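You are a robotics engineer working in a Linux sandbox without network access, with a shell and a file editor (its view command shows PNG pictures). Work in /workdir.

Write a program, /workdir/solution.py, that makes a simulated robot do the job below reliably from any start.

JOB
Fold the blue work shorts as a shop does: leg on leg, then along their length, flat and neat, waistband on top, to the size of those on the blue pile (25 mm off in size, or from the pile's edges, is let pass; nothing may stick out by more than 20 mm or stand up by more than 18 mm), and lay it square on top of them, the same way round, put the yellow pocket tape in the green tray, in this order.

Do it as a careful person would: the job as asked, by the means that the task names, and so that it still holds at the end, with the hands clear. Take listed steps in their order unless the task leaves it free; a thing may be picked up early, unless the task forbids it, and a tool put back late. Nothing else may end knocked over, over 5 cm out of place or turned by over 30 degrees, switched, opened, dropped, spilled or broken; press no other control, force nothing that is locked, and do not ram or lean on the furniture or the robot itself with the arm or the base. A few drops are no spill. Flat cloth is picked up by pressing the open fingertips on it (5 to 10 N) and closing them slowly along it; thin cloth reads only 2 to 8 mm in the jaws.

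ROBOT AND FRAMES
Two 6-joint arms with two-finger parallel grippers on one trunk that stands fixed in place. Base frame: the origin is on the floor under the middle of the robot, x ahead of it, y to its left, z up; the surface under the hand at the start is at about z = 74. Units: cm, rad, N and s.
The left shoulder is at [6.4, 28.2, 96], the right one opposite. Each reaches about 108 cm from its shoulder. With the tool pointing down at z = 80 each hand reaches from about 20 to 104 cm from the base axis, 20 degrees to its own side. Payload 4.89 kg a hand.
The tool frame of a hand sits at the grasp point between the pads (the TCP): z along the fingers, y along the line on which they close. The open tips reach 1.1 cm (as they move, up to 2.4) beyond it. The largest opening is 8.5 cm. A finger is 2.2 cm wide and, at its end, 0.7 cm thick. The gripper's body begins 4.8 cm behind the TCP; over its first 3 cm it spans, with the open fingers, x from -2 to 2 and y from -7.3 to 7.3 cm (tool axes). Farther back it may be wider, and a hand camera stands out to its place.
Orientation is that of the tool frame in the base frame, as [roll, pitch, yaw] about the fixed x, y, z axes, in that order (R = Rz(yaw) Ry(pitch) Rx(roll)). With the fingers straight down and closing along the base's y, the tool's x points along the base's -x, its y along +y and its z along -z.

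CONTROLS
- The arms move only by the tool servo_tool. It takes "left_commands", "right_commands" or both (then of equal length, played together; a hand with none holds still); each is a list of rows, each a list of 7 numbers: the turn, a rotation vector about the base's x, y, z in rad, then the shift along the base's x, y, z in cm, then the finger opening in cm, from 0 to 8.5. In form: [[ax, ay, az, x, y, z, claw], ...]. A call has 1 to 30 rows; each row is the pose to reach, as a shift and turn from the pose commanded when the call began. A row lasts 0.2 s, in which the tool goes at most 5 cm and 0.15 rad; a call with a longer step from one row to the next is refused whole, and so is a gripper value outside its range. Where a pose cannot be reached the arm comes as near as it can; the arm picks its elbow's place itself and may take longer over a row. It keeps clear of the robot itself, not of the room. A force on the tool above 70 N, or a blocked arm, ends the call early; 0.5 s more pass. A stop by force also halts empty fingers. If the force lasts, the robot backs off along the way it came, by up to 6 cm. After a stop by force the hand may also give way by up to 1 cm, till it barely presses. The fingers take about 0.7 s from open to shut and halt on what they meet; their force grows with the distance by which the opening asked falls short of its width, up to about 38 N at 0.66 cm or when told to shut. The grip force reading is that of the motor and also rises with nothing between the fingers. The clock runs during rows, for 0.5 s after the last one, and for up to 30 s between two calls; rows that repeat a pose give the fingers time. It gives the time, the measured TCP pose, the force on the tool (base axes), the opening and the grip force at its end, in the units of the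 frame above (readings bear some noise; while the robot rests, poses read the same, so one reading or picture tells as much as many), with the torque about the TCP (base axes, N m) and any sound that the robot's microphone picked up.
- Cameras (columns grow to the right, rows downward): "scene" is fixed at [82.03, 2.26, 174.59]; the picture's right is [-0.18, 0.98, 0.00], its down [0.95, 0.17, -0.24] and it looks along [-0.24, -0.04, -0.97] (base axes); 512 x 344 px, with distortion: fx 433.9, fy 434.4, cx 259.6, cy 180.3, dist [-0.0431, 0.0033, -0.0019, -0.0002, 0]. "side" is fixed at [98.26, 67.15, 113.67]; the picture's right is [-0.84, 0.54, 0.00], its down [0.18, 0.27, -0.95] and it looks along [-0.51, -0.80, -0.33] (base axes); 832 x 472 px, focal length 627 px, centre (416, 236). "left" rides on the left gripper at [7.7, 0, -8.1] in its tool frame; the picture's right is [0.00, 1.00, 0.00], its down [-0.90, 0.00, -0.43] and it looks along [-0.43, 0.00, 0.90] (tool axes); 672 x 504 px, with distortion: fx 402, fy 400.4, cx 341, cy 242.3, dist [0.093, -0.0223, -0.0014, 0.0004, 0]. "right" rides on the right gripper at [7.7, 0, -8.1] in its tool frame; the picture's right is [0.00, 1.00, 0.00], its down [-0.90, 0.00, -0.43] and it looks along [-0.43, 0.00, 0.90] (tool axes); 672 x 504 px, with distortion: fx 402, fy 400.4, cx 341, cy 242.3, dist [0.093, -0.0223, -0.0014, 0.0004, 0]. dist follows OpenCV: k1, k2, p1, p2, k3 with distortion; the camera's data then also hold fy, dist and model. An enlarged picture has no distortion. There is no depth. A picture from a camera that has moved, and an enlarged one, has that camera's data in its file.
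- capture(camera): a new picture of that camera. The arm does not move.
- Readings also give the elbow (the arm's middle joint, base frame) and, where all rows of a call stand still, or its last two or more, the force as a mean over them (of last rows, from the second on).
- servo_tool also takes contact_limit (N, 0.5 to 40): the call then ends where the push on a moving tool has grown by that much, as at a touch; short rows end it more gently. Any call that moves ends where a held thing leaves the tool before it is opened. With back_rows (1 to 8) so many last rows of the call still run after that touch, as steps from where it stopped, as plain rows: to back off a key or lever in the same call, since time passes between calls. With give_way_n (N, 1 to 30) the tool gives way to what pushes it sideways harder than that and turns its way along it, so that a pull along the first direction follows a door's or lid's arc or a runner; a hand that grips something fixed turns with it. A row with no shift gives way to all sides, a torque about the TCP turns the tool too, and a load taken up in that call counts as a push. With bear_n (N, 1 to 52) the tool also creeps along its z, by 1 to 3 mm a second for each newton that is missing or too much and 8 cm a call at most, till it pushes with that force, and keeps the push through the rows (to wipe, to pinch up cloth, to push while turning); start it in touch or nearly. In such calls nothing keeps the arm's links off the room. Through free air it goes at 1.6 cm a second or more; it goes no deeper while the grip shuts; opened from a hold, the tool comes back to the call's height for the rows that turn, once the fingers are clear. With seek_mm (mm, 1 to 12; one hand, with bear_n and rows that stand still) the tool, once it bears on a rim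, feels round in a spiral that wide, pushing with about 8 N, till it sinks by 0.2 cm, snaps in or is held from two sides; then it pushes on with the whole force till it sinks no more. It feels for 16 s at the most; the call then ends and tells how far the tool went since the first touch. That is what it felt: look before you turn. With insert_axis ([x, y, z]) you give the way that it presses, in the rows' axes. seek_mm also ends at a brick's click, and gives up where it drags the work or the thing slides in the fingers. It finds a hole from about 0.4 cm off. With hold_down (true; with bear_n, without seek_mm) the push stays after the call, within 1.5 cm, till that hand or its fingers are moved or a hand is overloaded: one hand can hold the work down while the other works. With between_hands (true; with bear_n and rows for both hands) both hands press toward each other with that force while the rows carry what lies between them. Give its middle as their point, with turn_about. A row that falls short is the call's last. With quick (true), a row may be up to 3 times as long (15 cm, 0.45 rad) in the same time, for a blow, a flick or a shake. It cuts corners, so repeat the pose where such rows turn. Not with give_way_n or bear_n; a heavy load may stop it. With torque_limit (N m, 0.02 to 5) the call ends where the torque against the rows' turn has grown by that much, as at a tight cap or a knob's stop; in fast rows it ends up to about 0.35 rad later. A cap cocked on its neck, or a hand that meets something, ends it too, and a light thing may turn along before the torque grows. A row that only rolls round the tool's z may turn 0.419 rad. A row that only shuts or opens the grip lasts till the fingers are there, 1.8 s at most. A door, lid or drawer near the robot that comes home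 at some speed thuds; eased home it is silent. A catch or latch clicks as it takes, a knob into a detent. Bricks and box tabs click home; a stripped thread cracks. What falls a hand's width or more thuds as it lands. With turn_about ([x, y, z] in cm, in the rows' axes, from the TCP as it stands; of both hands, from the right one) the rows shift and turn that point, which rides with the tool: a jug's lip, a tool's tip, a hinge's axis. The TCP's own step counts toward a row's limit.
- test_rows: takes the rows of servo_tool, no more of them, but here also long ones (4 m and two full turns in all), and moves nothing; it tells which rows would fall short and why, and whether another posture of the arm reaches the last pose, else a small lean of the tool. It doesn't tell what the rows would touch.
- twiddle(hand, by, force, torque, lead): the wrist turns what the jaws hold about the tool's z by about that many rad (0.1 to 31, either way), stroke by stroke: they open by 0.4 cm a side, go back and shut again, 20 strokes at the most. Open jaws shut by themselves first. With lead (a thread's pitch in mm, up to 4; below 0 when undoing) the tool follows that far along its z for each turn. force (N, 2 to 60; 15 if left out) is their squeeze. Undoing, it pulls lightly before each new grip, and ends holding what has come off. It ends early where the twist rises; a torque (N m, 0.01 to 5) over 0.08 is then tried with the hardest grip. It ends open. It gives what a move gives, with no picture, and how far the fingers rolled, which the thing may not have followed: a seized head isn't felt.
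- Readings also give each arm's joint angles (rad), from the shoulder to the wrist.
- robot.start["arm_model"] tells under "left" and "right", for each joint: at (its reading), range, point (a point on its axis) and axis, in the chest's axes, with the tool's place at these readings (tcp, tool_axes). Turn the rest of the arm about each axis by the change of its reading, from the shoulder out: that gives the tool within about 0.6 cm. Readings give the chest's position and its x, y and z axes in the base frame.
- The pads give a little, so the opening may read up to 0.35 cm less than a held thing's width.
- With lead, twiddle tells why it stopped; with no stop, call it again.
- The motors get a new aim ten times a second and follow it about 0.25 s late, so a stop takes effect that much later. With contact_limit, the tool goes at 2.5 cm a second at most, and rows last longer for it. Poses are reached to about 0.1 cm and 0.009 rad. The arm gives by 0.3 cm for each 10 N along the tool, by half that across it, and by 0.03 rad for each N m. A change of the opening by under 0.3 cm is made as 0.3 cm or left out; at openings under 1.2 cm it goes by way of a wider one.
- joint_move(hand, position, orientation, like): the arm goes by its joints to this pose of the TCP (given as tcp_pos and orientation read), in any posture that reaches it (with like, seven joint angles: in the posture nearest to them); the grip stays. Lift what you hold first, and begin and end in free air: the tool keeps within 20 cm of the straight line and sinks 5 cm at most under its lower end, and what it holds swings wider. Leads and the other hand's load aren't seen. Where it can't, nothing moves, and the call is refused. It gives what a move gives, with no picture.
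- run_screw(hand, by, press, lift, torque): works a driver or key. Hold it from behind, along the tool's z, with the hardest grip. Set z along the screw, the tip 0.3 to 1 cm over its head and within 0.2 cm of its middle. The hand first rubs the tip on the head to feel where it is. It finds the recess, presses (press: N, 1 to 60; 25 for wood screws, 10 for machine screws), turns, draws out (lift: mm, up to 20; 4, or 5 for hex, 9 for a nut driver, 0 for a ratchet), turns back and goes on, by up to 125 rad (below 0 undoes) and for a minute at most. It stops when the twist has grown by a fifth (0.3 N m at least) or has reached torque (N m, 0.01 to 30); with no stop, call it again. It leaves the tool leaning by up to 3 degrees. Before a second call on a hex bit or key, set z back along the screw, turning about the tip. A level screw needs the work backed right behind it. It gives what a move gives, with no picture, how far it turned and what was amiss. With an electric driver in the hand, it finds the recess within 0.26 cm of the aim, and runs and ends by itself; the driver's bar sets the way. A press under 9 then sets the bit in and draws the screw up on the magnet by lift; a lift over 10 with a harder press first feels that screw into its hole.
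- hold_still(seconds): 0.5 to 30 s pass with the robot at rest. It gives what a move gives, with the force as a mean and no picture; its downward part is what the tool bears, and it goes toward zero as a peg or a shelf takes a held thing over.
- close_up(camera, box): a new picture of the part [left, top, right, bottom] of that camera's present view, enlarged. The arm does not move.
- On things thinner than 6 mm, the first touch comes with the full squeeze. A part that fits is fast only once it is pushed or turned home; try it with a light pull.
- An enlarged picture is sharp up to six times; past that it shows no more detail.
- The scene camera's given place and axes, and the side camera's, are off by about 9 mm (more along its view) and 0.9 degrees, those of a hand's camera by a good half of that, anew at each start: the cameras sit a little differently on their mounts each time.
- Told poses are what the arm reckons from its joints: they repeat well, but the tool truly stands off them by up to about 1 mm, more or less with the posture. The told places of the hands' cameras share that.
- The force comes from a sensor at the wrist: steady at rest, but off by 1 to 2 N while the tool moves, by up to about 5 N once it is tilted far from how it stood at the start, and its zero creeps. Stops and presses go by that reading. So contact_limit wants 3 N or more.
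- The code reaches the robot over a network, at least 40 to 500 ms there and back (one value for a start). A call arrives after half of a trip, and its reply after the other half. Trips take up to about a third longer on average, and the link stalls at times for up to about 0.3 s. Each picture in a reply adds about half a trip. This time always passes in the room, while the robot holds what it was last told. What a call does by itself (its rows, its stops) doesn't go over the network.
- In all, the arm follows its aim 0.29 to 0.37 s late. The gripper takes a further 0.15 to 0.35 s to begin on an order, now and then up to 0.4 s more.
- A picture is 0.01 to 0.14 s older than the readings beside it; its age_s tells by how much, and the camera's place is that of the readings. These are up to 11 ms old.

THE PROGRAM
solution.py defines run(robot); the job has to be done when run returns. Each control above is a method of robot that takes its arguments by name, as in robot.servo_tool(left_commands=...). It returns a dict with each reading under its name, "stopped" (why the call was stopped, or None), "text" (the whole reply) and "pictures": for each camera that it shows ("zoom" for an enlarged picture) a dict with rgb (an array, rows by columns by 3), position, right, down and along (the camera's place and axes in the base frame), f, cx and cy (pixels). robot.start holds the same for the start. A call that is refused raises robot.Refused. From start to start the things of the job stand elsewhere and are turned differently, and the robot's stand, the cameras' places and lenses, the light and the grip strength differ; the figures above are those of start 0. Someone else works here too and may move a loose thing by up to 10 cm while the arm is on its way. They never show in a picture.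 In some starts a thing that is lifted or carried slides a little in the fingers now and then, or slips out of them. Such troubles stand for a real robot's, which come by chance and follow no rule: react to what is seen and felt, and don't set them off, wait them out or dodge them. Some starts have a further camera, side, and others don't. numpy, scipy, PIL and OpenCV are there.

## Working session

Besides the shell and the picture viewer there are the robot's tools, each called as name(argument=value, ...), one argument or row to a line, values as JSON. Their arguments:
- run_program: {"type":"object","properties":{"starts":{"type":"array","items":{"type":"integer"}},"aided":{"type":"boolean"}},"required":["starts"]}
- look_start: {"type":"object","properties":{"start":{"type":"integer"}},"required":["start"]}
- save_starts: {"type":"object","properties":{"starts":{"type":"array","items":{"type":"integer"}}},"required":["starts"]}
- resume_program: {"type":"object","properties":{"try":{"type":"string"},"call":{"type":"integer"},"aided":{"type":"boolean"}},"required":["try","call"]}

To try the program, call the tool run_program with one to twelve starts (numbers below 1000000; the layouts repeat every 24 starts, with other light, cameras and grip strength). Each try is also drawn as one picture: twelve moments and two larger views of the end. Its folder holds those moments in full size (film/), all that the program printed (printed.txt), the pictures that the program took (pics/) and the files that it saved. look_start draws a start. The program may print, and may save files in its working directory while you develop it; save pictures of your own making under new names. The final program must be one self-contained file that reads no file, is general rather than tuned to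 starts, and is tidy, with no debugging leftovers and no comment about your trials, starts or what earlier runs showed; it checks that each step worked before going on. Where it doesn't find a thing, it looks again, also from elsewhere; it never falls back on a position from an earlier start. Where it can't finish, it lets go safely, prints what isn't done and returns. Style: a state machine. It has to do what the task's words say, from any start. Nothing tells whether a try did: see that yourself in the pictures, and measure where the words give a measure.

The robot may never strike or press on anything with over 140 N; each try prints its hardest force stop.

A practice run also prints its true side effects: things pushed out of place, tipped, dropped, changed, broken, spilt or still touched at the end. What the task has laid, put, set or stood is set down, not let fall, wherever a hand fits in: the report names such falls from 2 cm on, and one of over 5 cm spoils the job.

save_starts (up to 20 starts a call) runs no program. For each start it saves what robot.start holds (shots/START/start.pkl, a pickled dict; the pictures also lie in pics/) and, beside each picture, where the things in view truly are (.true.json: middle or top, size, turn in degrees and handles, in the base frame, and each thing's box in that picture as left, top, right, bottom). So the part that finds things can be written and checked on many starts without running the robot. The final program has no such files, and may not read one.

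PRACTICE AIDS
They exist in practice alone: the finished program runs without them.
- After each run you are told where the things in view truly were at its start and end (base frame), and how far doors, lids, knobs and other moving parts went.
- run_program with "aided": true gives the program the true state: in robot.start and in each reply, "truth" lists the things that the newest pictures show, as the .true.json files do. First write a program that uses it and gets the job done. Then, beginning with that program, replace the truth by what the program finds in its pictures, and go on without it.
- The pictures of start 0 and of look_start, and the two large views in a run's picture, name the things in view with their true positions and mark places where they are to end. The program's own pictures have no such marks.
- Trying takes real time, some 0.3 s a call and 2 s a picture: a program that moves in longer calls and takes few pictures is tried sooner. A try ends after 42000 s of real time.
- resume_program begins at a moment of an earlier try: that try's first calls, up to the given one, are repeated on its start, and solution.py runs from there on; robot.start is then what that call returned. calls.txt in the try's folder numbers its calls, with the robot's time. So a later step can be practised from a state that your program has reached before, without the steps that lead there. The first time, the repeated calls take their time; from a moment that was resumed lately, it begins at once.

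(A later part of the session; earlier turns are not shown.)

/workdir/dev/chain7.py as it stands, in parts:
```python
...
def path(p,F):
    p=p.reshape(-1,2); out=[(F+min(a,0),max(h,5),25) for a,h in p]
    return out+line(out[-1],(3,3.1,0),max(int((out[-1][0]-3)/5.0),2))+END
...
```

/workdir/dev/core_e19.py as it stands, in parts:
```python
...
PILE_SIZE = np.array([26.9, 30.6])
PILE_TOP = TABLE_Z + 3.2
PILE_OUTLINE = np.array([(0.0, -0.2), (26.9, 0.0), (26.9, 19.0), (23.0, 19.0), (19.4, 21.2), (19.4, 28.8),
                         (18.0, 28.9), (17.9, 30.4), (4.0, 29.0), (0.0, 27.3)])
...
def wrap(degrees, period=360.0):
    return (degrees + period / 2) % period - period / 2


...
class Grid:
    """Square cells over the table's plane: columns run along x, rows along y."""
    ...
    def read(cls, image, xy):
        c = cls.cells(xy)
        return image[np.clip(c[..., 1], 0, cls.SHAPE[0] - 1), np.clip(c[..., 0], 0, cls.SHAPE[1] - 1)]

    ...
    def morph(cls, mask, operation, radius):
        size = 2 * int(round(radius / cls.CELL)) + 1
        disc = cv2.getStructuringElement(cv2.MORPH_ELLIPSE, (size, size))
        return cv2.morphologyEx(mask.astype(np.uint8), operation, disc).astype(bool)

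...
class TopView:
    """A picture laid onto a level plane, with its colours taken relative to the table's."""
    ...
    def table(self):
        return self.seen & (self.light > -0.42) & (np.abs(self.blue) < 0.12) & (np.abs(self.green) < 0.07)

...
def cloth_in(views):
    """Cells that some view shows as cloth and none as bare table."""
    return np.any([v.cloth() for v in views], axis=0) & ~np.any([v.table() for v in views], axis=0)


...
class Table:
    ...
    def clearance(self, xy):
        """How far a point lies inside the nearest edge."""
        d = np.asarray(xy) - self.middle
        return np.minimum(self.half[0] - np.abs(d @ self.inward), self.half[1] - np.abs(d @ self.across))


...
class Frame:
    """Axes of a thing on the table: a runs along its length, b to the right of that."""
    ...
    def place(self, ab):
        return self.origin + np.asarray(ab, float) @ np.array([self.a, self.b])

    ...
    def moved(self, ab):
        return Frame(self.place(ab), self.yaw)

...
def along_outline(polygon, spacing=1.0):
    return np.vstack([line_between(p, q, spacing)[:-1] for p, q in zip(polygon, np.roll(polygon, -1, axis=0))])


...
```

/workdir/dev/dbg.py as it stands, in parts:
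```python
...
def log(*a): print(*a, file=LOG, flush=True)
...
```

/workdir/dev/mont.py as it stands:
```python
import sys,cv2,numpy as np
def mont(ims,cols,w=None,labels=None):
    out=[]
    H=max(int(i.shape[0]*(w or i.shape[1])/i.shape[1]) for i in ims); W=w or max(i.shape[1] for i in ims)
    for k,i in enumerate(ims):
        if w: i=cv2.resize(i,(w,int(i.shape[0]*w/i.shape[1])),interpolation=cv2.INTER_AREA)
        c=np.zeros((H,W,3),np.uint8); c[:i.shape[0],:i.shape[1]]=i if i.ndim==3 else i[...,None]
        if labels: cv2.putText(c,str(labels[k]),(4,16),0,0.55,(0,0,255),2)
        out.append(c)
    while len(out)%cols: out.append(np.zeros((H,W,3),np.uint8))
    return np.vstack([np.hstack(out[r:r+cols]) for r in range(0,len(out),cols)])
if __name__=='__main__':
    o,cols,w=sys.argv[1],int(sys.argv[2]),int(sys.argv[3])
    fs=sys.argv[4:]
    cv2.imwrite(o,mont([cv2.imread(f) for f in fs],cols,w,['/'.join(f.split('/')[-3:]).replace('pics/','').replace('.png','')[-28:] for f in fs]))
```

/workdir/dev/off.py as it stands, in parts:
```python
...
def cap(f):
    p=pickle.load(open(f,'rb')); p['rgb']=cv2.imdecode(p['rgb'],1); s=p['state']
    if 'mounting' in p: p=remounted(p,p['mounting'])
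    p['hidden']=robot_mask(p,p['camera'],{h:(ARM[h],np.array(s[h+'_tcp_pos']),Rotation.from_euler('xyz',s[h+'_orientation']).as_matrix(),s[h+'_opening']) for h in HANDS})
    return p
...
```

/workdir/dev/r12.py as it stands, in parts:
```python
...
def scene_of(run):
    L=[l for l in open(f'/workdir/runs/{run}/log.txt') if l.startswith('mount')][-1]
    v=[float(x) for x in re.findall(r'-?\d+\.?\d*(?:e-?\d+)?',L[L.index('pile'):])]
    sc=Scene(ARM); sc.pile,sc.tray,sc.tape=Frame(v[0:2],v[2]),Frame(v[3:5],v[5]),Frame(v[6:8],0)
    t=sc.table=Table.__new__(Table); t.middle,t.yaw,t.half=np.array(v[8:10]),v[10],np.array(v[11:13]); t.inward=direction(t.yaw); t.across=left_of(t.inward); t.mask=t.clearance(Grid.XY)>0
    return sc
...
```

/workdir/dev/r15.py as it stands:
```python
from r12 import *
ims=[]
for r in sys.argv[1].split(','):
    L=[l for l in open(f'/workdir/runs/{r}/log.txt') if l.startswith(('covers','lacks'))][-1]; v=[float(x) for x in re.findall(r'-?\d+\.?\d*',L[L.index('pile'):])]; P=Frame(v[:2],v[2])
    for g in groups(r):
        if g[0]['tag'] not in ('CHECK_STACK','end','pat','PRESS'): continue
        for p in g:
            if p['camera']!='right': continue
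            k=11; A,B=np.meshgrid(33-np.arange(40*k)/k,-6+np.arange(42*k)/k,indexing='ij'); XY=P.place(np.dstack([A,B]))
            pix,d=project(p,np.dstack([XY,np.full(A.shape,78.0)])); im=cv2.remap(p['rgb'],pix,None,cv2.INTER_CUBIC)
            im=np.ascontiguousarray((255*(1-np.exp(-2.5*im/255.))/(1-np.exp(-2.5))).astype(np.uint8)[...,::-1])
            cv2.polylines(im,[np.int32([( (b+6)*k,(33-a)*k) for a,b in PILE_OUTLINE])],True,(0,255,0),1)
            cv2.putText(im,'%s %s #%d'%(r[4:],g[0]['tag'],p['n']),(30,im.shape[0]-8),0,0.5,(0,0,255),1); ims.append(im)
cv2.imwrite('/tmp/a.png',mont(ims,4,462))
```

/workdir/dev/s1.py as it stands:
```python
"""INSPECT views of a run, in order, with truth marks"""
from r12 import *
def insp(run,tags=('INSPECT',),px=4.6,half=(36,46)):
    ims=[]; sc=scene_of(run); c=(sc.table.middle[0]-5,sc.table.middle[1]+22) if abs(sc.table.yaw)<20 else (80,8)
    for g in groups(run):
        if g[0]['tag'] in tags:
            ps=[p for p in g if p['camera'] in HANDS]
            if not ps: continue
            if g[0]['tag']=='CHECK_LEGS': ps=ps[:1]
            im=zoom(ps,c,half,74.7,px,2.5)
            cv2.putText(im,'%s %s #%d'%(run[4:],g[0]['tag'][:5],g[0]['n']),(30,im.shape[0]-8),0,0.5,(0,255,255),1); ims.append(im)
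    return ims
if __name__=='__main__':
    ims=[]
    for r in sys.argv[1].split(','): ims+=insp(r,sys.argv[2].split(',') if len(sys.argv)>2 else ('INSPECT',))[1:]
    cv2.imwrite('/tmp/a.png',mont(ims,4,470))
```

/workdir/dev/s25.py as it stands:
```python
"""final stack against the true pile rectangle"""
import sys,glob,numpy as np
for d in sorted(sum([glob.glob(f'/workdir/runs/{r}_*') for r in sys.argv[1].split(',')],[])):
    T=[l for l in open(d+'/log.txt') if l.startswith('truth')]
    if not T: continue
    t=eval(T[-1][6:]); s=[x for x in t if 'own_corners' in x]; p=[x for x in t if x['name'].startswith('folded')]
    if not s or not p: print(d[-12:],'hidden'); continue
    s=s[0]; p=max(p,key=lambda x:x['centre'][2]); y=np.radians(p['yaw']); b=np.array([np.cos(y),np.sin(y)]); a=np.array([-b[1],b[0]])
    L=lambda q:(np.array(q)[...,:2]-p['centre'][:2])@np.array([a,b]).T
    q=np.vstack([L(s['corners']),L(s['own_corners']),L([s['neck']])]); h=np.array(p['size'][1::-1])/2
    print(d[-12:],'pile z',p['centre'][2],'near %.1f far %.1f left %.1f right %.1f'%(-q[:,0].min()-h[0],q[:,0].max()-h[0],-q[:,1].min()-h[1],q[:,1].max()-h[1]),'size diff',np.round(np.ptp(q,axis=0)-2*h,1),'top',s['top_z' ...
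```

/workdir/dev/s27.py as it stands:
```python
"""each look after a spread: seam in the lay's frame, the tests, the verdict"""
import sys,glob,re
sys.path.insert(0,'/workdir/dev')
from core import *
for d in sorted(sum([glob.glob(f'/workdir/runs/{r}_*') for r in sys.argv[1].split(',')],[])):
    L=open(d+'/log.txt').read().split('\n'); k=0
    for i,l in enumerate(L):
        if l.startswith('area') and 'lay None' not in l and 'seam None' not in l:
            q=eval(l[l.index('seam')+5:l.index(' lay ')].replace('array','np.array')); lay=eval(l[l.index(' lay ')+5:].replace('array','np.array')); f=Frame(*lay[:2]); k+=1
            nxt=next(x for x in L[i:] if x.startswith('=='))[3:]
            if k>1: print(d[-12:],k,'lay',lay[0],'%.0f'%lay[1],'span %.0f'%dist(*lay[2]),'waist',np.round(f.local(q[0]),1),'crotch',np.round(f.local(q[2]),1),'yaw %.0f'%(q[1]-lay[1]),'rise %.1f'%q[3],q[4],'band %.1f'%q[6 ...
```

View /tmp/a.png

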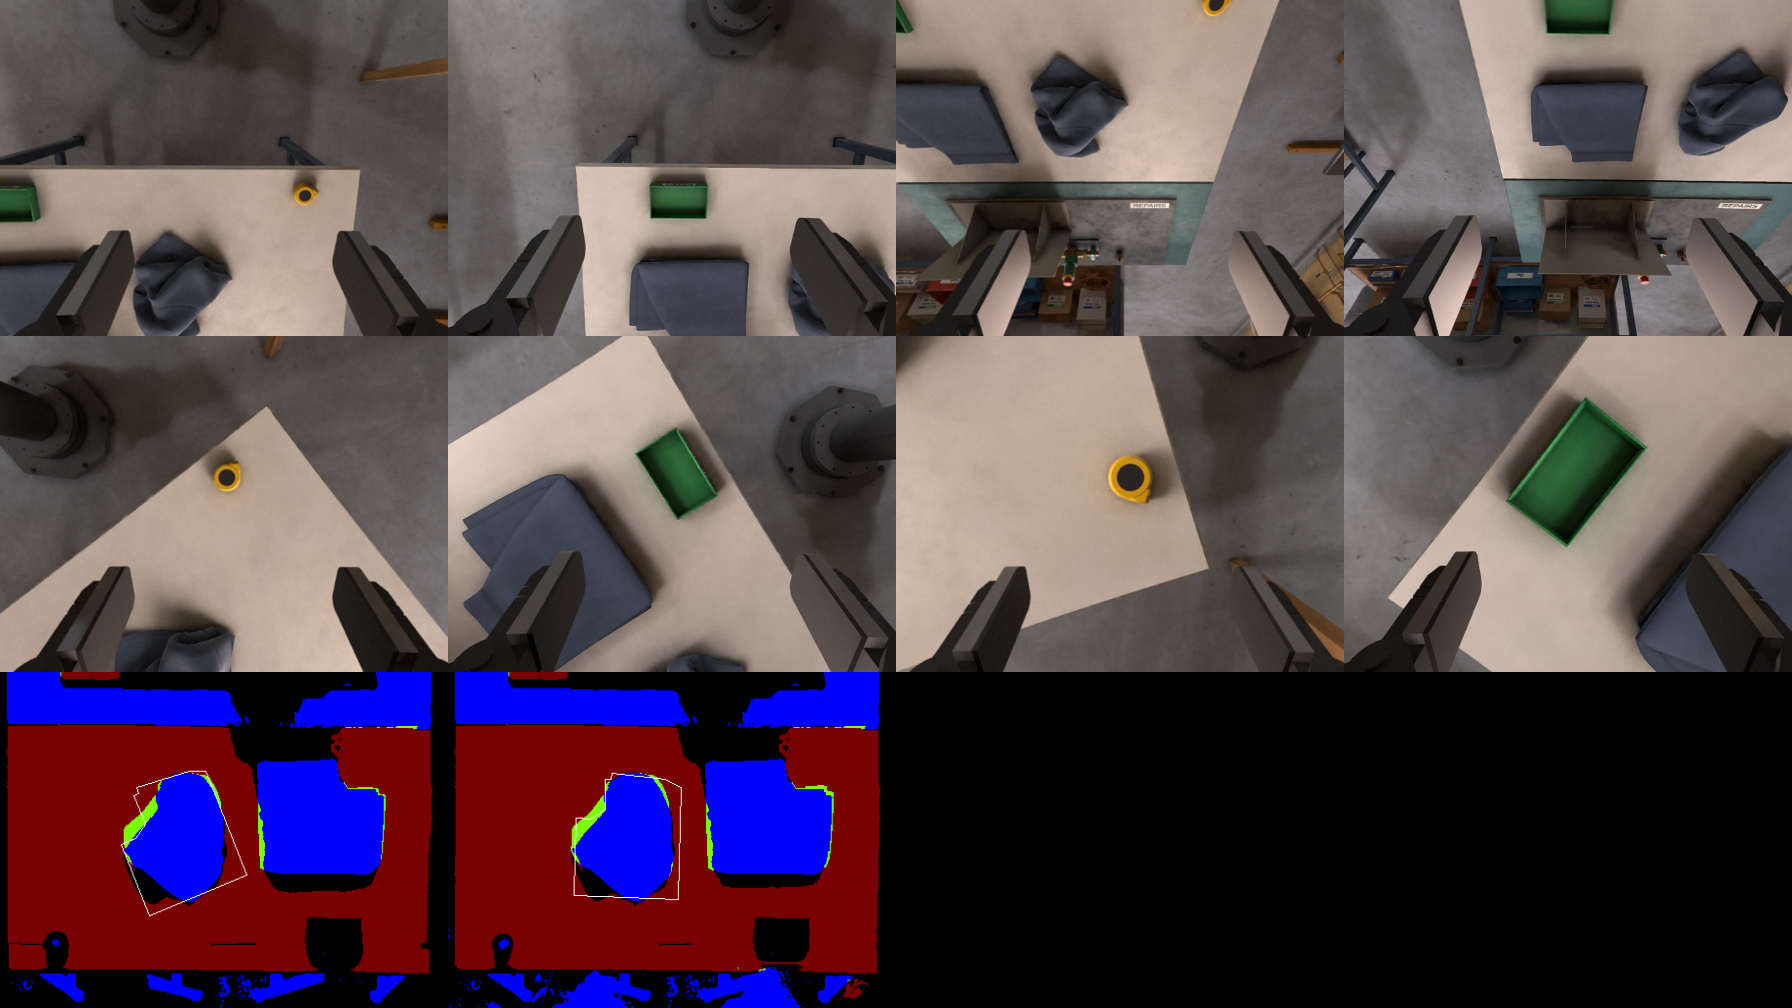

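```bash
cd /workdir/dev; cat off.py | head -50; cat > s30.py <<'EOF'
"""pile finder margins on all recorded overviews and CHECK_LEGS looks"""
from r12 import *
import os
def scores(pics,table):
    views = [TopView(pic, PILE_TOP - 0.6, table.mask) for pic in pics]
    cloth = Grid.morph(cloth_in(views) & (table.clearance(Grid.XY) > -2.0), cv2.MORPH_CLOSE, 0.5)
    votes = np.where(cloth, 1.0, -1.0*np.any([v.seen for v in views], axis=0)).astype(np.float32)[::4, ::4]
    middle = PILE_SIZE / 2; S=[]
    for yaw in range(0, 360, 6):
        shape = np.round(Frame((25, 25), yaw).place(PILE_OUTLINE - middle) * 16).astype(np.int32)
        inside = cv2.fillPoly(np.zeros((51, 51), np.uint8), [shape], 1, shift=4)
        ring = cv2.dilate(inside, np.ones((5, 5), np.uint8)) - inside
        S.append(cv2.filter2D(votes, -1, (inside / inside.sum() - ring / ring.sum()).astype(np.float32) / 2))
    S=np.array(S); XY=Grid.XY[::4,::4]; out=[]
    outside, rim = Grid.outside(cloth), along_outline(PILE_OUTLINE) - middle
    seen=np.any([v.seen for v in views], axis=0)
    for k in range(2):
        y,r,c=np.unravel_index(S.argmax(),S.shape); start=np.array([6.0*y,*XY[r,c]])
        fit = least_squares(lambda p: outside(Frame(p[1:] + start[1:] - 10.0, p[0] + start[0] - 10.0).place(rim)), [10.0] * 3, loss="cauchy", f_scale=0.5, diff_step=0.01)
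        x=fit.x+start-10; f=Frame(x[1:],wrap(x[0])).moved(-middle)
        out.append('%.2f med %.2f p80 %.2f %s %.0f'%(S.max(),np.median(abs(fit.fun)),np.percentile(abs(fit.fun),80),np.round(f.origin,1),f.yaw))
        S[:,np.linalg.norm(XY-XY[r,c],axis=2)<15]=-9
    return out
for d in sorted(sum([glob.glob(f'/workdir/runs/{r}_*') for r in sys.argv[1].split(',')],[])):
    run=os.path.basename(d)
    try: sc=scene_of(run)
    except Exception: continue
    L=open(d+'/log.txt').read()
    ns=[int(n) for n,c,t in re.findall(r'#(\d+) capture (left|right) (SURVEY|CALIBRATE)',L)][:8]
    ps=[cap(f'{d}/cap{n:03d}.pkl') for n in ns]
    print(run,'4:',' | '.join(scores(ps[:4],sc.table)),'  8:',scores(ps,sc.table)[0],flush=True)
    for n in re.findall(r'#(\d+) capture right CHECK_LEGS',L)[:1]: print('      legs',' | '.join(scores([cap(f'{d}/cap{int(n):03d}.pkl')],sc.table)),flush=True)
EOF
(python3 s30.py 022,021,016 > /tmp/f1.txt 2>&1 & python3 s30.py 020,018,017 > /tmp/f2.txt 2>&1; wait); cat /tmp/f1.txt /tmp/f2.txt
```

```text
import sys,pickle,glob,re; sys.path.insert(0,'/workdir/dev')
from core import *
from mont import mont
np.set_printoptions(precision=1,suppress=True,linewidth=220)
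S0=pickle.load(open('/workdir/shots/3/start.pkl','rb'))
ARM={h:Arm(S0,h) for h in HANDS}
def cap(f):
    p=pickle.load(open(f,'rb')); p['rgb']=cv2.imdecode(p['rgb'],1); s=p['state']
    if 'mounting' in p: p=remounted(p,p['mounting'])
    p['hidden']=robot_mask(p,p['camera'],{h:(ARM[h],np.array(s[h+'_tcp_pos']),Rotation.from_euler('xyz',s[h+'_orientation']).as_matrix(),s[h+'_opening']) for h in HANDS})
    return p
def caps(run): return sorted(glob.glob(f'/workdir/runs/{run}/**/cap*.pkl',recursive=True))
def show(img):
    "grid image -> robot's view (x up, y left), BGR"
    if img.ndim==2: img=np.dstack([img.astype(np.uint8)*255]*3)
    return np.ascontiguousarray(img.transpose(1,0,2)[::-1,::-1,::-1])
def poly(img,pts,col,closed=True,w=1): cv2.polylines(img,[Grid.cells(pts).reshape(-1,1,2)],closed,col,w)
def dot(img,p,col,r=4): cv2.circle(img,tuple(int(v) for v in Grid.cells(np.asarray(p)[:2])),r,col,-1)
def ortho_of(ps,z=74.7,box=(35,125,-55,65),scale=1,own=True):
    img=np.zeros(Grid.SHAPE+(3,),np.uint8)
    for p in ps:
        v=TopView(p,z); img[v.seen]=v.rgb[v.seen]
    img=(255*(img/255.)**0.7).astype(np.uint8)
    if own:
        for t in ps[-1]['truth'] or []:
            if 'own_corners' in t:
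                for k,c in enumerate(t['own_corners']+[t['neck']]): dot(img,c,[(255,0,0),(255,0,0),(0,255,0),(0,255,0),(255,255,0)][k],3)
    (c0,r0),(c1,r1)=Grid.cells((box[0],box[2])),Grid.cells((box[1],box[3]))
    return show(img[r0:r1,c0:c1])
def groups(run):
    G=[]
    for f in caps(run):
        p=cap(f); p['n']=int(f[-7:-4])
        if G and G[-1][-1]['tag']==p['tag'] and G[-1][-1]['n']==p['n']-1: G[-1].append(p)
        else: G.append([p])
    return G
def raw(p):
    im=(255*(p['rgb']/255.)**0.7).astype(np.uint8)[...,::-1]
    return np.ascontiguousarray(im[::-1,::-1] if p['camera'] in HANDS and np.array(p['down'])[2]>0.3 else im)
def zoom(p,c,half=22,z=75.0,px=18,gain=2.0,ticks=True):
    "top view around c, x up / y left, ticks each 10 cm"
    hx,hy=(half,half) if np.isscalar(half) else half
    X,Y=np.meshgrid(c[0]+hx-np.arange(int(2*hx*px))/px,c[1]+hy-np.arange(int(2*hy*px))/px,indexing='ij')
    ps=p if isinstance(p,list) else [p]; out=np.zeros(X.shape+(3,),np.uint8)
    for q in ps:
        pix,d=project(q,np.dstack([X,Y,np.full(X.shape,z)]))
        ok=cv2.remap(np.uint8(~q['hidden']),pix,None,cv2.INTER_NEAREST).astype(bool)&(d>1)
        if len(ps)==1: ok[:]=True
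        out[ok]=cv2.remap(q['rgb'],pix,None,cv2.INTER_CUBIC)[ok]
    im=np.ascontiguousarray((255*(1-np.exp(-gain*out/255.)) /(1-np.exp(-gain))).astype(np.uint8)[...,::-1])
016_start27 4: 0.93 med 0.32 p80 0.56 [ 72.1 -18.5] -1 | 0.68 med 1.80 p80 4.76 [ 61.3 -12.9] 89   8: 0.93 med 0.29 p80 0.57 [ 72.1 -18.5] -1
016_start33 4: 0.91 med 0.28 p80 0.50 [ 70.  -18.1] 11 | 0.64 med 1.80 p80 4.32 [ 59.4 -12.2] 82   8: 0.90 med 0.32 p80 0.59 [ 69.9 -18.3] 11
016_start40 4: 0.90 med 0.38 p80 0.56 [ 78.4 -23.9] -17 | 0.69 med 2.25 p80 4.08 [55.2  2.8] 45   8: 0.90 med 0.41 p80 0.61 [ 78.4 -24.1] -17
      legs 0.91 med 0.30 p80 0.42 [ 78.6 -23.8] -17 | 0.33 med 4.92 p80 9.94 [ 97.4 -56.1] 74
016_start45 4: 0.94 med 0.40 p80 0.72 [ 55.7 -18.7] 0 | 0.66 med 2.27 p80 4.39 [40.8  2.1] 48   8: 0.94 med 0.44 p80 0.61 [ 55.7 -19.3] 1
016_start72 4: 0.90 med 0.30 p80 0.53 [ 69.1 -18.1] 4 | 0.69 med 2.40 p80 3.86 [86.  20.1] -46   8: 0.89 med 0.25 p80 0.47 [ 69.  -18.4] 5
016_start79 4: 0.90 med 0.20 p80 0.48 [ 57.1 -11.2] -33 | 0.66 med 2.54 p80 4.57 [62.6  2.4] 41   8: 0.89 med 0.34 p80 0.51 [ 56.4 -10.6] -34
021_start121 4: 0.91 med 0.27 p80 0.53 [ 76.9 -23.5] -13 | 0.69 med 1.71 p80 5.01 [ 60.5 -12.8] 90   8: 0.92 med 0.32 p80 0.53 [ 76.7 -23.7] -12
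      legs 0.92 med 0.35 p80 0.52 [ 77.7 -23.4] -12 | 0.29 med 1.70 p80 2.93 [102.2 -48.7] -162
021_start124 4: 0.93 med 0.29 p80 0.61 [77.5 -5.4] -4 | 0.69 med 1.76 p80 4.89 [62.7  1.7] 97   8: 0.93 med 0.30 p80 0.55 [77.5 -5.2] -4
      legs 0.90 med 0.24 p80 0.35 [78.2 -5. ] -5 | 0.31 med 3.19 p80 6.73 [103.7 -22.5] 175
021_start129 4: 0.81 med 0.45 p80 1.33 [ 71.  -18.4] 12 | 0.60 med 1.99 p80 4.53 [ 61.5 -13.7] 91   8: 0.82 med 0.48 p80 1.29 [ 70.9 -18.3] 12
      legs 0.89 med 0.30 p80 0.43 [ 71.3 -18. ] 10 | 0.36 med 2.61 p80 8.64 [83.5 24.4] -47
021_start140 4: 0.91 med 0.39 p80 0.53 [ 70.7 -12.9] 15 | 0.69 med 2.66 p80 3.84 [87.7 34.2] -52   8: 0.89 med 0.27 p80 0.52 [ 70.8 -13.3] 14
      legs 0.91 med 0.37 p80 0.59 [ 72.3 -13.2] 16 | 0.29 med 2.77 p80 12.09 [82.6 33.1] -52
021_start146 4: 0.91 med 0.33 p80 0.59 [ 74.8 -11.2] 17 | 0.70 med 1.44 p80 5.68 [91.4 33.3] -54   8: 0.89 med 0.38 p80 0.58 [ 74.8 -11.5] 16
021_start158 4: 0.83 med 0.49 p80 1.31 [80.1 -9.1] 3 | 0.69 med 1.90 p80 3.82 [92.3 31.6] -55   8: 0.83 med 0.49 p80 1.31 [80.1 -9.1] 3
      legs 0.89 med 0.23 p80 0.44 [80.4 -9.1] 2 | 0.31 med 3.24 p80 12.85 [83.6 34.1] -38
022_start170 4: 0.88 med 0.29 p80 1.15 [ 76.7 -10.5] 15 | 0.72 med 1.85 p80 3.64 [72.9 14.1] 60   8: 0.87 med 0.33 p80 0.80 [ 76.2 -11.2] 16
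      legs 0.92 med 0.24 p80 0.53 [ 76.1 -11.4] 16 | 0.27 med 3.17 p80 6.33 [105.9 -17.8] -165
022_start178 4: 0.94 med 0.46 p80 0.70 [ 72.3 -23.7] -6 | 0.67 med 2.15 p80 5.30 [ 65.1 -12.8] 89   8: 0.91 med 0.38 p80 0.53 [ 72.3 -23.5] -7
      legs 0.89 med 0.19 p80 0.32 [ 72.5 -22.6] -8 | 0.33 med 1.87 p80 3.45 [ 82.  -55.1] 135
022_start180 4: 0.92 med 0.45 p80 0.78 [ 72.8 -18.8] -16 | 0.70 med 1.78 p80 5.05 [62.3 -7.3] 93   8: 0.92 med 0.47 p80 0.80 [ 72.8 -18.8] -17
      legs 0.93 med 0.43 p80 0.56 [ 73.9 -18.1] -18 | 0.32 med 1.98 p80 6.64 [ 92.1 -47.5] 160
022_start182 4: 0.87 med 0.57 p80 1.09 [80.9 -8.5] 2 | 0.72 med 1.94 p80 3.54 [90.5 32. ] -48   8: 0.88 med 0.55 p80 1.06 [80.8 -8.5] 2
022_start183 4: 0.96 med 0.40 p80 0.63 [ 68.6 -16.3] 1 | 0.69 med 1.89 p80 4.82 [57.2 -8.5] 83   8: 0.86 med 0.33 p80 1.07 [ 68.8 -16. ] 1
      legs 0.93 med 0.27 p80 0.41 [ 68.5 -15.5] 0 | 0.34 med 3.31 p80 9.88 [74.5 25.3] -50
022_start190 4: 0.83 med 0.44 p80 1.18 [ 69.6 -12.1] 6 | 0.62 med 1.39 p80 3.59 [69.8 -9.4] 92   8: 0.83 med 0.66 p80 1.09 [ 69.7 -11.5] 5
      legs 0.91 med 0.31 p80 0.45 [ 69.2 -11.4] 6 | 0.35 med 3.01 p80 5.64 [71.2 24.3] -28
017_start101 4: 0.89 med 0.40 p80 0.62 [ 75.  -17.8] 6 | 0.72 med 2.01 p80 3.70 [91.9 22. ] -62   8: 0.90 med 0.32 p80 0.58 [ 75. -18.] 6
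      legs 0.92 med 0.26 p80 0.41 [ 75.2 -17.6] 6 | 0.26 med 3.23 p80 6.90 [103.3 -28.9] -175
017_start107 4: 0.90 med 0.32 p80 0.46 [ 49.7 -28.3] 5 | 0.65 med 2.48 p80 4.93 [40.3  3.6] 41   8: 0.91 med 0.32 p80 0.50 [ 49.6 -28.6] 5
      legs 0.89 med 0.27 p80 0.41 [ 50.7 -28.3] 4 | 0.30 med 0.63 p80 3.35 [ 79.3 -55.9] -177
017_start109 4: 0.85 med 0.69 p80 1.22 [ 72.6 -19.6] -4 | 0.69 med 2.50 p80 4.14 [80.7 21.6] -48   8: 0.87 med 0.44 p80 0.88 [ 72.9 -18.3] -6
      legs 0.93 med 0.37 p80 0.64 [ 73.7 -17.8] -9 | 0.30 med 1.47 p80 8.00 [ 96.6 -42.4] 169
017_start96 4: 0.91 med 0.29 p80 0.51 [ 68.8 -18.5] 5 | 0.67 med 2.63 p80 4.35 [ 70.9 -11.1] 92   8: 0.91 med 0.27 p80 0.52 [ 68.8 -18.7] 5
      legs 0.88 med 0.18 p80 0.38 [ 69.9 -18.5] 5 | 0.30 med 0.58 p80 3.20 [ 99.1 -45.5] -175
017_start99 4: 0.90 med 0.39 p80 0.71 [ 71.9 -18. ] 0 | 0.69 med 1.67 p80 4.34 [58.  -7.5] 75   8: 0.87 med 0.34 p80 0.72 [ 71.8 -18.4] 1
      legs 0.93 med 0.30 p80 0.44 [ 72.1 -18.8] -1 | 0.31 med 2.04 p80 7.37 [ 98.5 -40.7] 178
018_start102 4: 0.92 med 0.42 p80 0.63 [ 42.1 -21.5] 11 | 0.64 med 1.93 p80 6.02 [44.  20.8] -47   8: 0.92 med 0.40 p80 0.70 [ 41.8 -21.7] 12
      legs 0.89 med 0.28 p80 0.41 [ 42.4 -21.2] 11 | 0.29 med 1.54 p80 8.40 [ 72.3 -36.3] -171
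018_start103 4: 0.90 med 0.60 p80 0.94 [ 57.9 -10.7] -36 | 0.70 med 1.87 p80 3.29 [66.2  8.5] 31   8: 0.91 med 0.47 p80 0.70 [ 57.2 -11.3] -35
018_start110 4: 0.86 med 0.40 p80 1.08 [80.8 -9.6] 4 | 0.69 med 2.16 p80 4.28 [75.7 -2.1] 93   8: 0.86 med 0.38 p80 0.81 [81. -9.] 3
      legs 0.90 med 0.26 p80 0.46 [80.5 -9. ] 3 | 0.45 med 1.78 p80 7.24 [68.9  3.7] 64
018_start125 4: 0.92 med 0.48 p80 0.69 [ 75.2 -17.3] 5 | 0.69 med 1.64 p80 4.87 [72.7 -7.3] 91   8: 0.91 med 0.42 p80 0.65 [ 75.  -18.2] 7
      legs 0.93 med 0.30 p80 0.46 [ 75.2 -17.8] 6 | 0.30 med 3.42 p80 10.86 [83.7 25.3] -38
018_start128 4: 0.93 med 0.39 p80 0.56 [ 58.3 -14.5] -36 | 0.67 med 1.79 p80 5.13 [64.8 -0.3] 41   8: 0.93 med 0.40 p80 0.57 [ 58.5 -14.5] -37
018_start98 4: 0.92 med 0.32 p80 0.48 [ 74.9 -10.7] 17 | 0.71 med 1.47 p80 5.24 [90.8 33.5] -53   8: 0.90 med 0.37 p80 0.57 [ 75.1 -10.8] 16
      legs 0.90 med 0.23 p80 0.37 [ 76.  -11.5] 17 | 0.27 med 1.36 p80 7.10 [107.4 -22.9] -164
020_start122 4: 0.94 med 0.47 p80 0.86 [ 76.8 -11.9] 17 | 0.72 med 1.93 p80 3.72 [73. 14.] 60   8: 0.92 med 0.39 p80 1.08 [ 76.8 -12. ] 18
020_start123 4: 0.92 med 0.26 p80 0.44 [ 71.4 -17.9] -2 | 0.68 med 1.60 p80 4.24 [57.5 -5.6] 70   8: 0.91 med 0.36 p80 0.60 [ 71.1 -18.4] -1
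      legs 0.90 med 0.30 p80 0.46 [ 72.2 -19. ] -0 | 0.33 med 1.27 p80 7.81 [ 98.9 -39.1] 179
020_start126 4: 0.92 med 0.33 p80 0.50 [ 42.5 -20.8] 12 | 0.68 med 2.14 p80 4.59 [46.3 23.1] -48   8: 0.92 med 0.43 p80 0.69 [ 42.2 -20.5] 11
      legs 0.90 med 0.28 p80 0.45 [ 42.3 -21.2] 11 | 0.31 med 1.30 p80 8.26 [ 72.2 -35.7] -171
020_start127 4: 0.87 med 0.44 p80 0.75 [ 58.3 -11.7] -36 | 0.67 med 2.78 p80 4.24 [62.6  5.2] 36   8: 0.84 med 0.46 p80 0.95 [ 57.2 -11.3] -34
      legs 0.91 med 0.32 p80 0.50 [ 57.1 -11.7] -34 | 0.31 med 1.32 p80 6.43 [ 67.9 -43. ] 144
020_start134 4: 0.90 med 0.30 p80 0.50 [79.3 -8.8] 2 | 0.69 med 2.56 p80 4.00 [89.6 31.8] -49   8: 0.90 med 0.28 p80 0.46 [79.1 -9. ] 3
      legs 0.89 med 0.32 p80 0.51 [80.5 -8.7] 2 | 0.41 med 1.39 p80 11.30 [68.9 10.5] 56
020_start152 4: 0.88 med 0.52 p80 0.79 [ 58.8 -15. ] -38 | 0.67 med 1.85 p80 5.39 [65.9  0.1] 40   8: 0.88 med 0.61 p80 0.84 [ 58.6 -14.8] -37
      legs 0.90 med 0.47 p80 0.69 [ 58.8 -14.3] -37 | 0.34 med 1.30 p80 7.05 [ 67.6 -46.1] 141
```

```bash
cd /workdir/dev; python3 s27.py 022; grep -a '^lacks' ../runs/022*/log.txt | cut -c1-200; python3 s1.py 022_start178 INSPECT,CHECK_LEGS; cp /tmp/a.png /tmp/b.png
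```

```text
022_start170 2 lay [65. 22.] -0 span 58 waist [38.5 -3.8] crotch [ 9.6 -1.2] yaw 5 rise 29.0 [[0.3, 1.0, 1.6], [-0.3, 0.2, 0.7]] band 5.3 notch 9.1 LEG_ON_LEG
022_start178 2 lay [57. 12.] 0 span 58 waist [39.9 -2.7] crotch [11.  -1.1] yaw 3 rise 28.9 [[-0.3, 0.4, 1.2], [0.2, 0.7, 1.5]] band 5.8 notch 10.6 LEG_ON_LEG
022_start178 3 lay [57. 12.] 0 span 41 waist [20.6  5. ] crotch [-2.7  6.3] yaw 3 rise 23.4 [[5.7, 4.1, -0.6], [-10.9, -1.7, -7.5]] band 2.9 notch -2.6 REGRIP
022_start178 4 lay [57. 12.] 0 span 38 waist [21.2 -1.9] crotch [-3.2  0.5] yaw 6 rise 24.5 [[5.2, 0.8, -1.2], [-10.9, -0.3, -3.9]] band 4.0 notch -2.7 REGRIP
022_start178 5 lay [57. 12.] 0 span 42 waist [42.  19.9] crotch [32.4 24.4] yaw 25 rise 10.5 [[8.1, 4.7, 9.0], [-10.9, -14.8, -17.0]] band 4.0 notch -2.9 REGRIP
022_start178 6 lay [57. 12.] 0 span 40 waist [44.9 -1.5] crotch [24.5 -6.2] yaw -13 rise 20.9 [[-10.9, -11.0, -17.0], [4.5, 10.5, 6.9]] band 4.0 notch -1.0 REGRIP
022_start178 7 lay [57. 12.] 0 span 27 waist [37.6 -0.3] crotch [25.8 -9.6] yaw -38 rise 15.0 [[-10.2, -14.8, -17.0], [12.8, 11.2, 9.0]] band 4.0 notch -2.3 REGRIP
022_start180 2 lay [51. 18.] 0 span 58 waist [ 21.9 -12.5] crotch [ 1.9 -7. ] yaw 15 rise 20.7 [[-10.9, -0.9, -17.0], [0.2, 1.5, -17.0]] band 2.0 notch 6.5 REGRIP
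022_start180 3 lay [51. 18.] 0 span 58 waist [ 39.8 -15.3] crotch [  1.6 -15.5] yaw -0 rise 38.2 [[-10.9, -14.8, -14.3], [-10.9, -4.6, -0.8]] band 4.0 notch 0.5 REGRIP
022_start180 4 lay [51. 18.] 0 span 57 waist [28.3 12.1] crotch [3.3 4.6] yaw -16 rise 26.1 [[-10.9, -0.1, 1.6], [1.8, 4.4, 2.8]] band 6.5 notch 3.4 REGRIP
022_start180 5 lay [51. 18.] 0 span 58 waist [38.4 -0.8] crotch [9.8 0.5] yaw 2 rise 28.6 [[-1.1, 0.5, 1.7], [0.2, 0.1, 0.8]] band 4.5 notch 9.4 LEG_ON_LEG
022_start183 2 lay [55. 16.] 0 span 50 waist [ 30.4 -11.9] crotch [ 3.8 -3.5] yaw 18 rise 27.9 [[-0.5, 0.4, 0.2], [-2.5, -0.6, 0.7]] band 5.7 notch 4.0 REGRIP
022_start183 3 lay [55. 16.] 0 span 55 waist [ 25.5 -14.6] crotch [ 2.3 -4.1] yaw 24 rise 25.4 [[-2.2, -0.3, -9.3], [-10.9, -0.6, 0.8]] band 8.0 notch 2.5 REGRIP
022_start183 4 lay [55. 16.] 0 span 58 waist [ 40.  -11.6] crotch [  1.8 -11.6] yaw 0 rise 38.2 [[-10.9, -14.2, -12.2], [-10.9, -7.2, -7.9]] band 4.0 notch 0.5 REGRIP
022_start183 5 lay [55. 16.] 0 span 50 waist [49.4  7.8] crotch [22.2 -0.1] yaw -16 rise 28.4 [[-10.9, -14.8, -17.0], [-10.9, -1.5, 3.5]] band 4.0 notch -1.0 REGRIP
022_start183 6 lay [55. 16.] 0 span 58 waist [35.6  0.7] crotch [7.4 1. ] yaw 1 rise 28.3 [[-2.0, -0.5, 2.1], [-1.7, -0.4, 0.8]] band 4.1 notch 7.2 LEG_ON_LEG
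022_start190 2 lay [55. 20.] -0 span 58 waist [34.7  2.4] crotch [5.6 0.8] yaw -3 rise 29.2 [[0.0, 1.1, 2.4], [-1.0, 0.5, 1.9]] band 5.5 notch 5.4 LEG_ON_LEG
../runs/022_start170/log.txt:lacks 2.2801339626312256 beyond (0.5492249727249146, array([63.5, 31.5])) pile [ 76.1 -11.4] 16.474981042451248
../runs/022_start178/log.txt:lacks 3.6076624393463135 beyond (1.5, array([102.8,   8.8])) pile [ 72.5 -22.6] -7.692921390861329
../runs/022_start180/log.txt:lacks 1.897356390953064 beyond (3.0, array([50.5, -5. ])) pile [ 74.1 -18. ] -18.43962414509383
../runs/022_start183/log.txt:lacks 1.8555529117584229 beyond (2.196899890899658, array([62.8, -6.5])) pile [ 68.5 -15.5] 0.2625090995396704
../runs/022_start190/log.txt:lacks 1.31260347366333 beyond (2.647675037384033, array([66.2, -2.8])) pile [ 69.2 -11.4] 5.874659834905373
```

View /tmp/b.png

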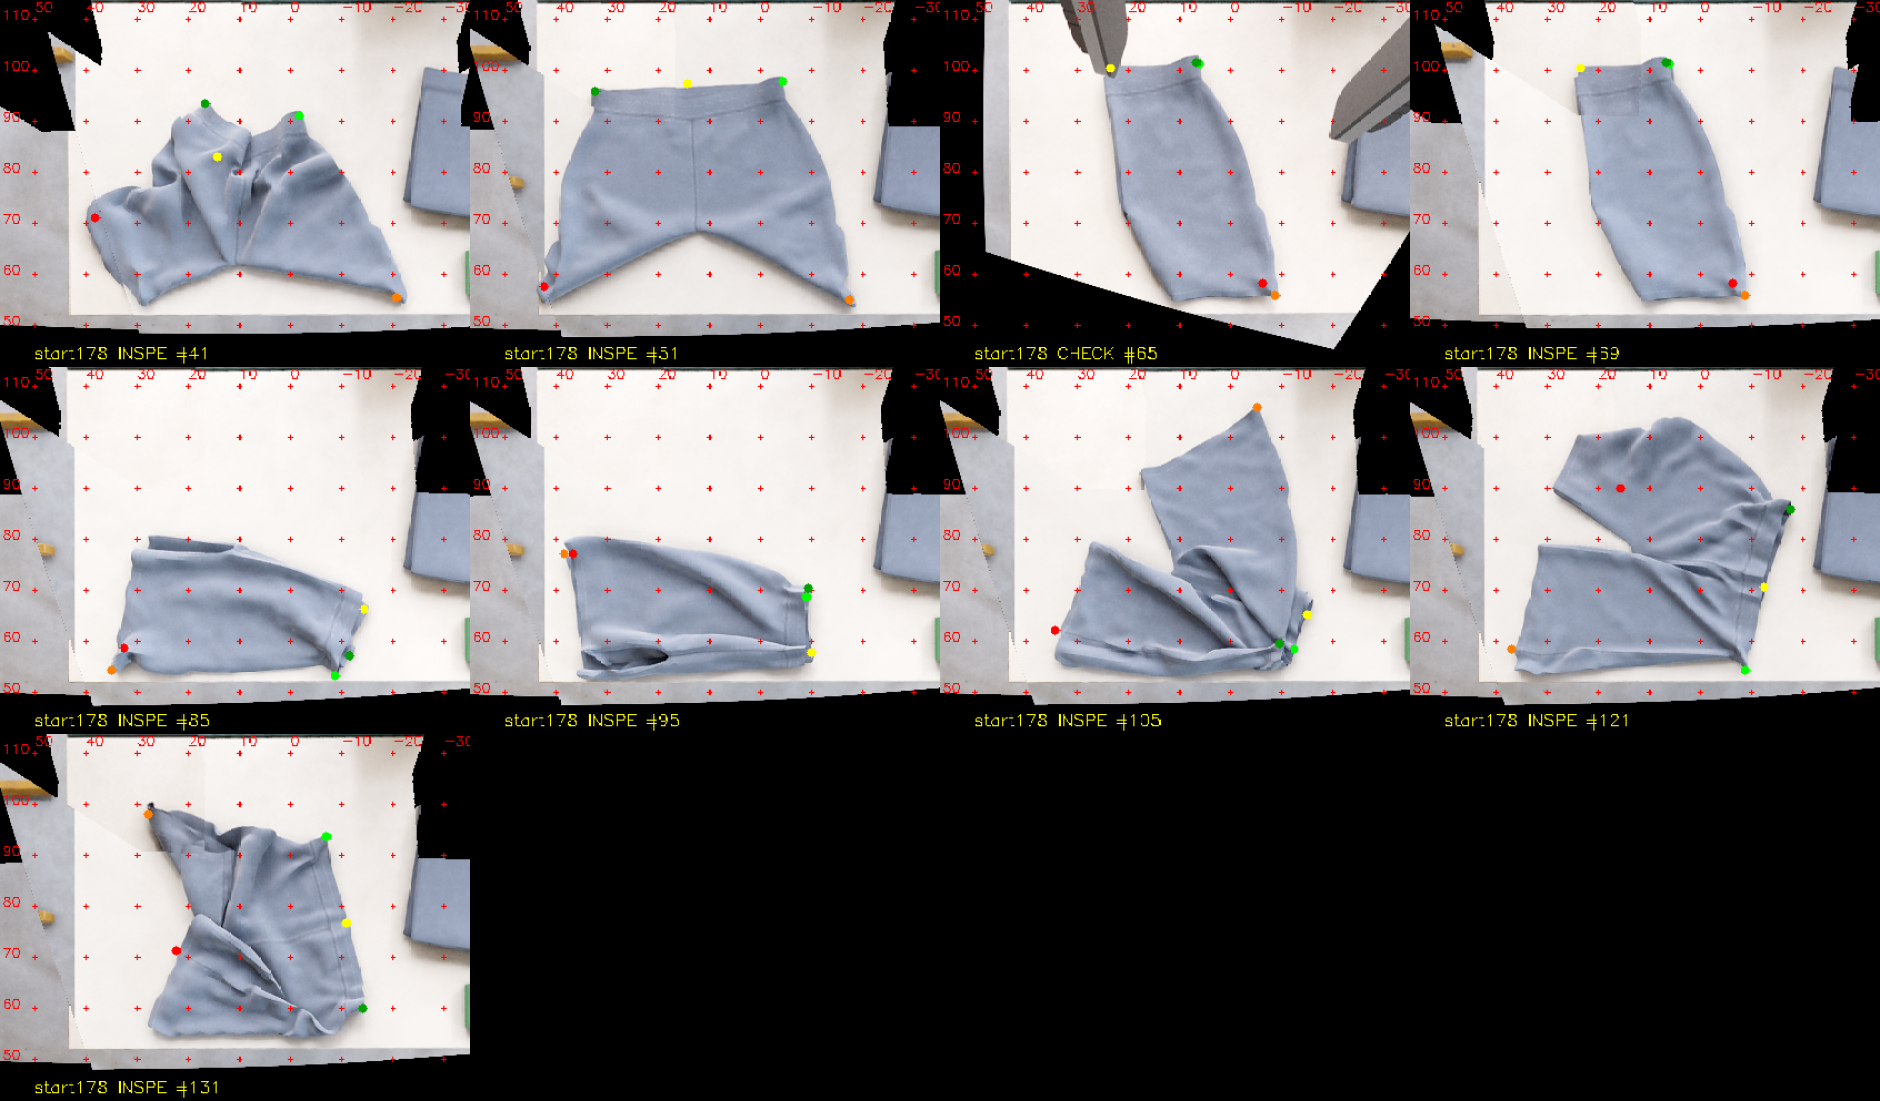

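```bash
cd /workdir/dev; python3 r15.py 022_start170,022_start180,022_start183,022_start190; cp /tmp/a.png /tmp/b.png; python3 s25.py 022; python3 s1.py 022_start180,022_start183 INSPECT,CHECK_LEGS; grep -a '^lacks' ../runs/01[5-9]*/log.txt ../runs/02*/log.txt | sed 's/\.\.\/runs\///; s/\/log.txt//' | awk '{printf "%s %.1f %s\n",$1,$2,substr($4,1,5)}' | column -c 200
```

```text
022_start170 pile z 76.4 near 1.3 far -0.3 left 0.2 right -1.9 size diff [ 1.  -1.7] top 80.4 centre [-2.  -2.4]
022_start180 pile z 76.4 near -0.9 far 1.8 left 0.5 right 0.7 size diff [0.9 1.2] top 80.2 centre [-1.2 -1.8]
022_start183 pile z 76.4 near 0.1 far -0.1 left -1.0 right -0.7 size diff [-0.  -1.7] top 80.0 centre [-1.5 -2. ]
022_start190 pile z 76.4 near -0.2 far -0.4 left -1.3 right -2.9 size diff [-0.6 -4.3] top 80.0 centre [-1.8 -1.7]bash: column: command not found
```

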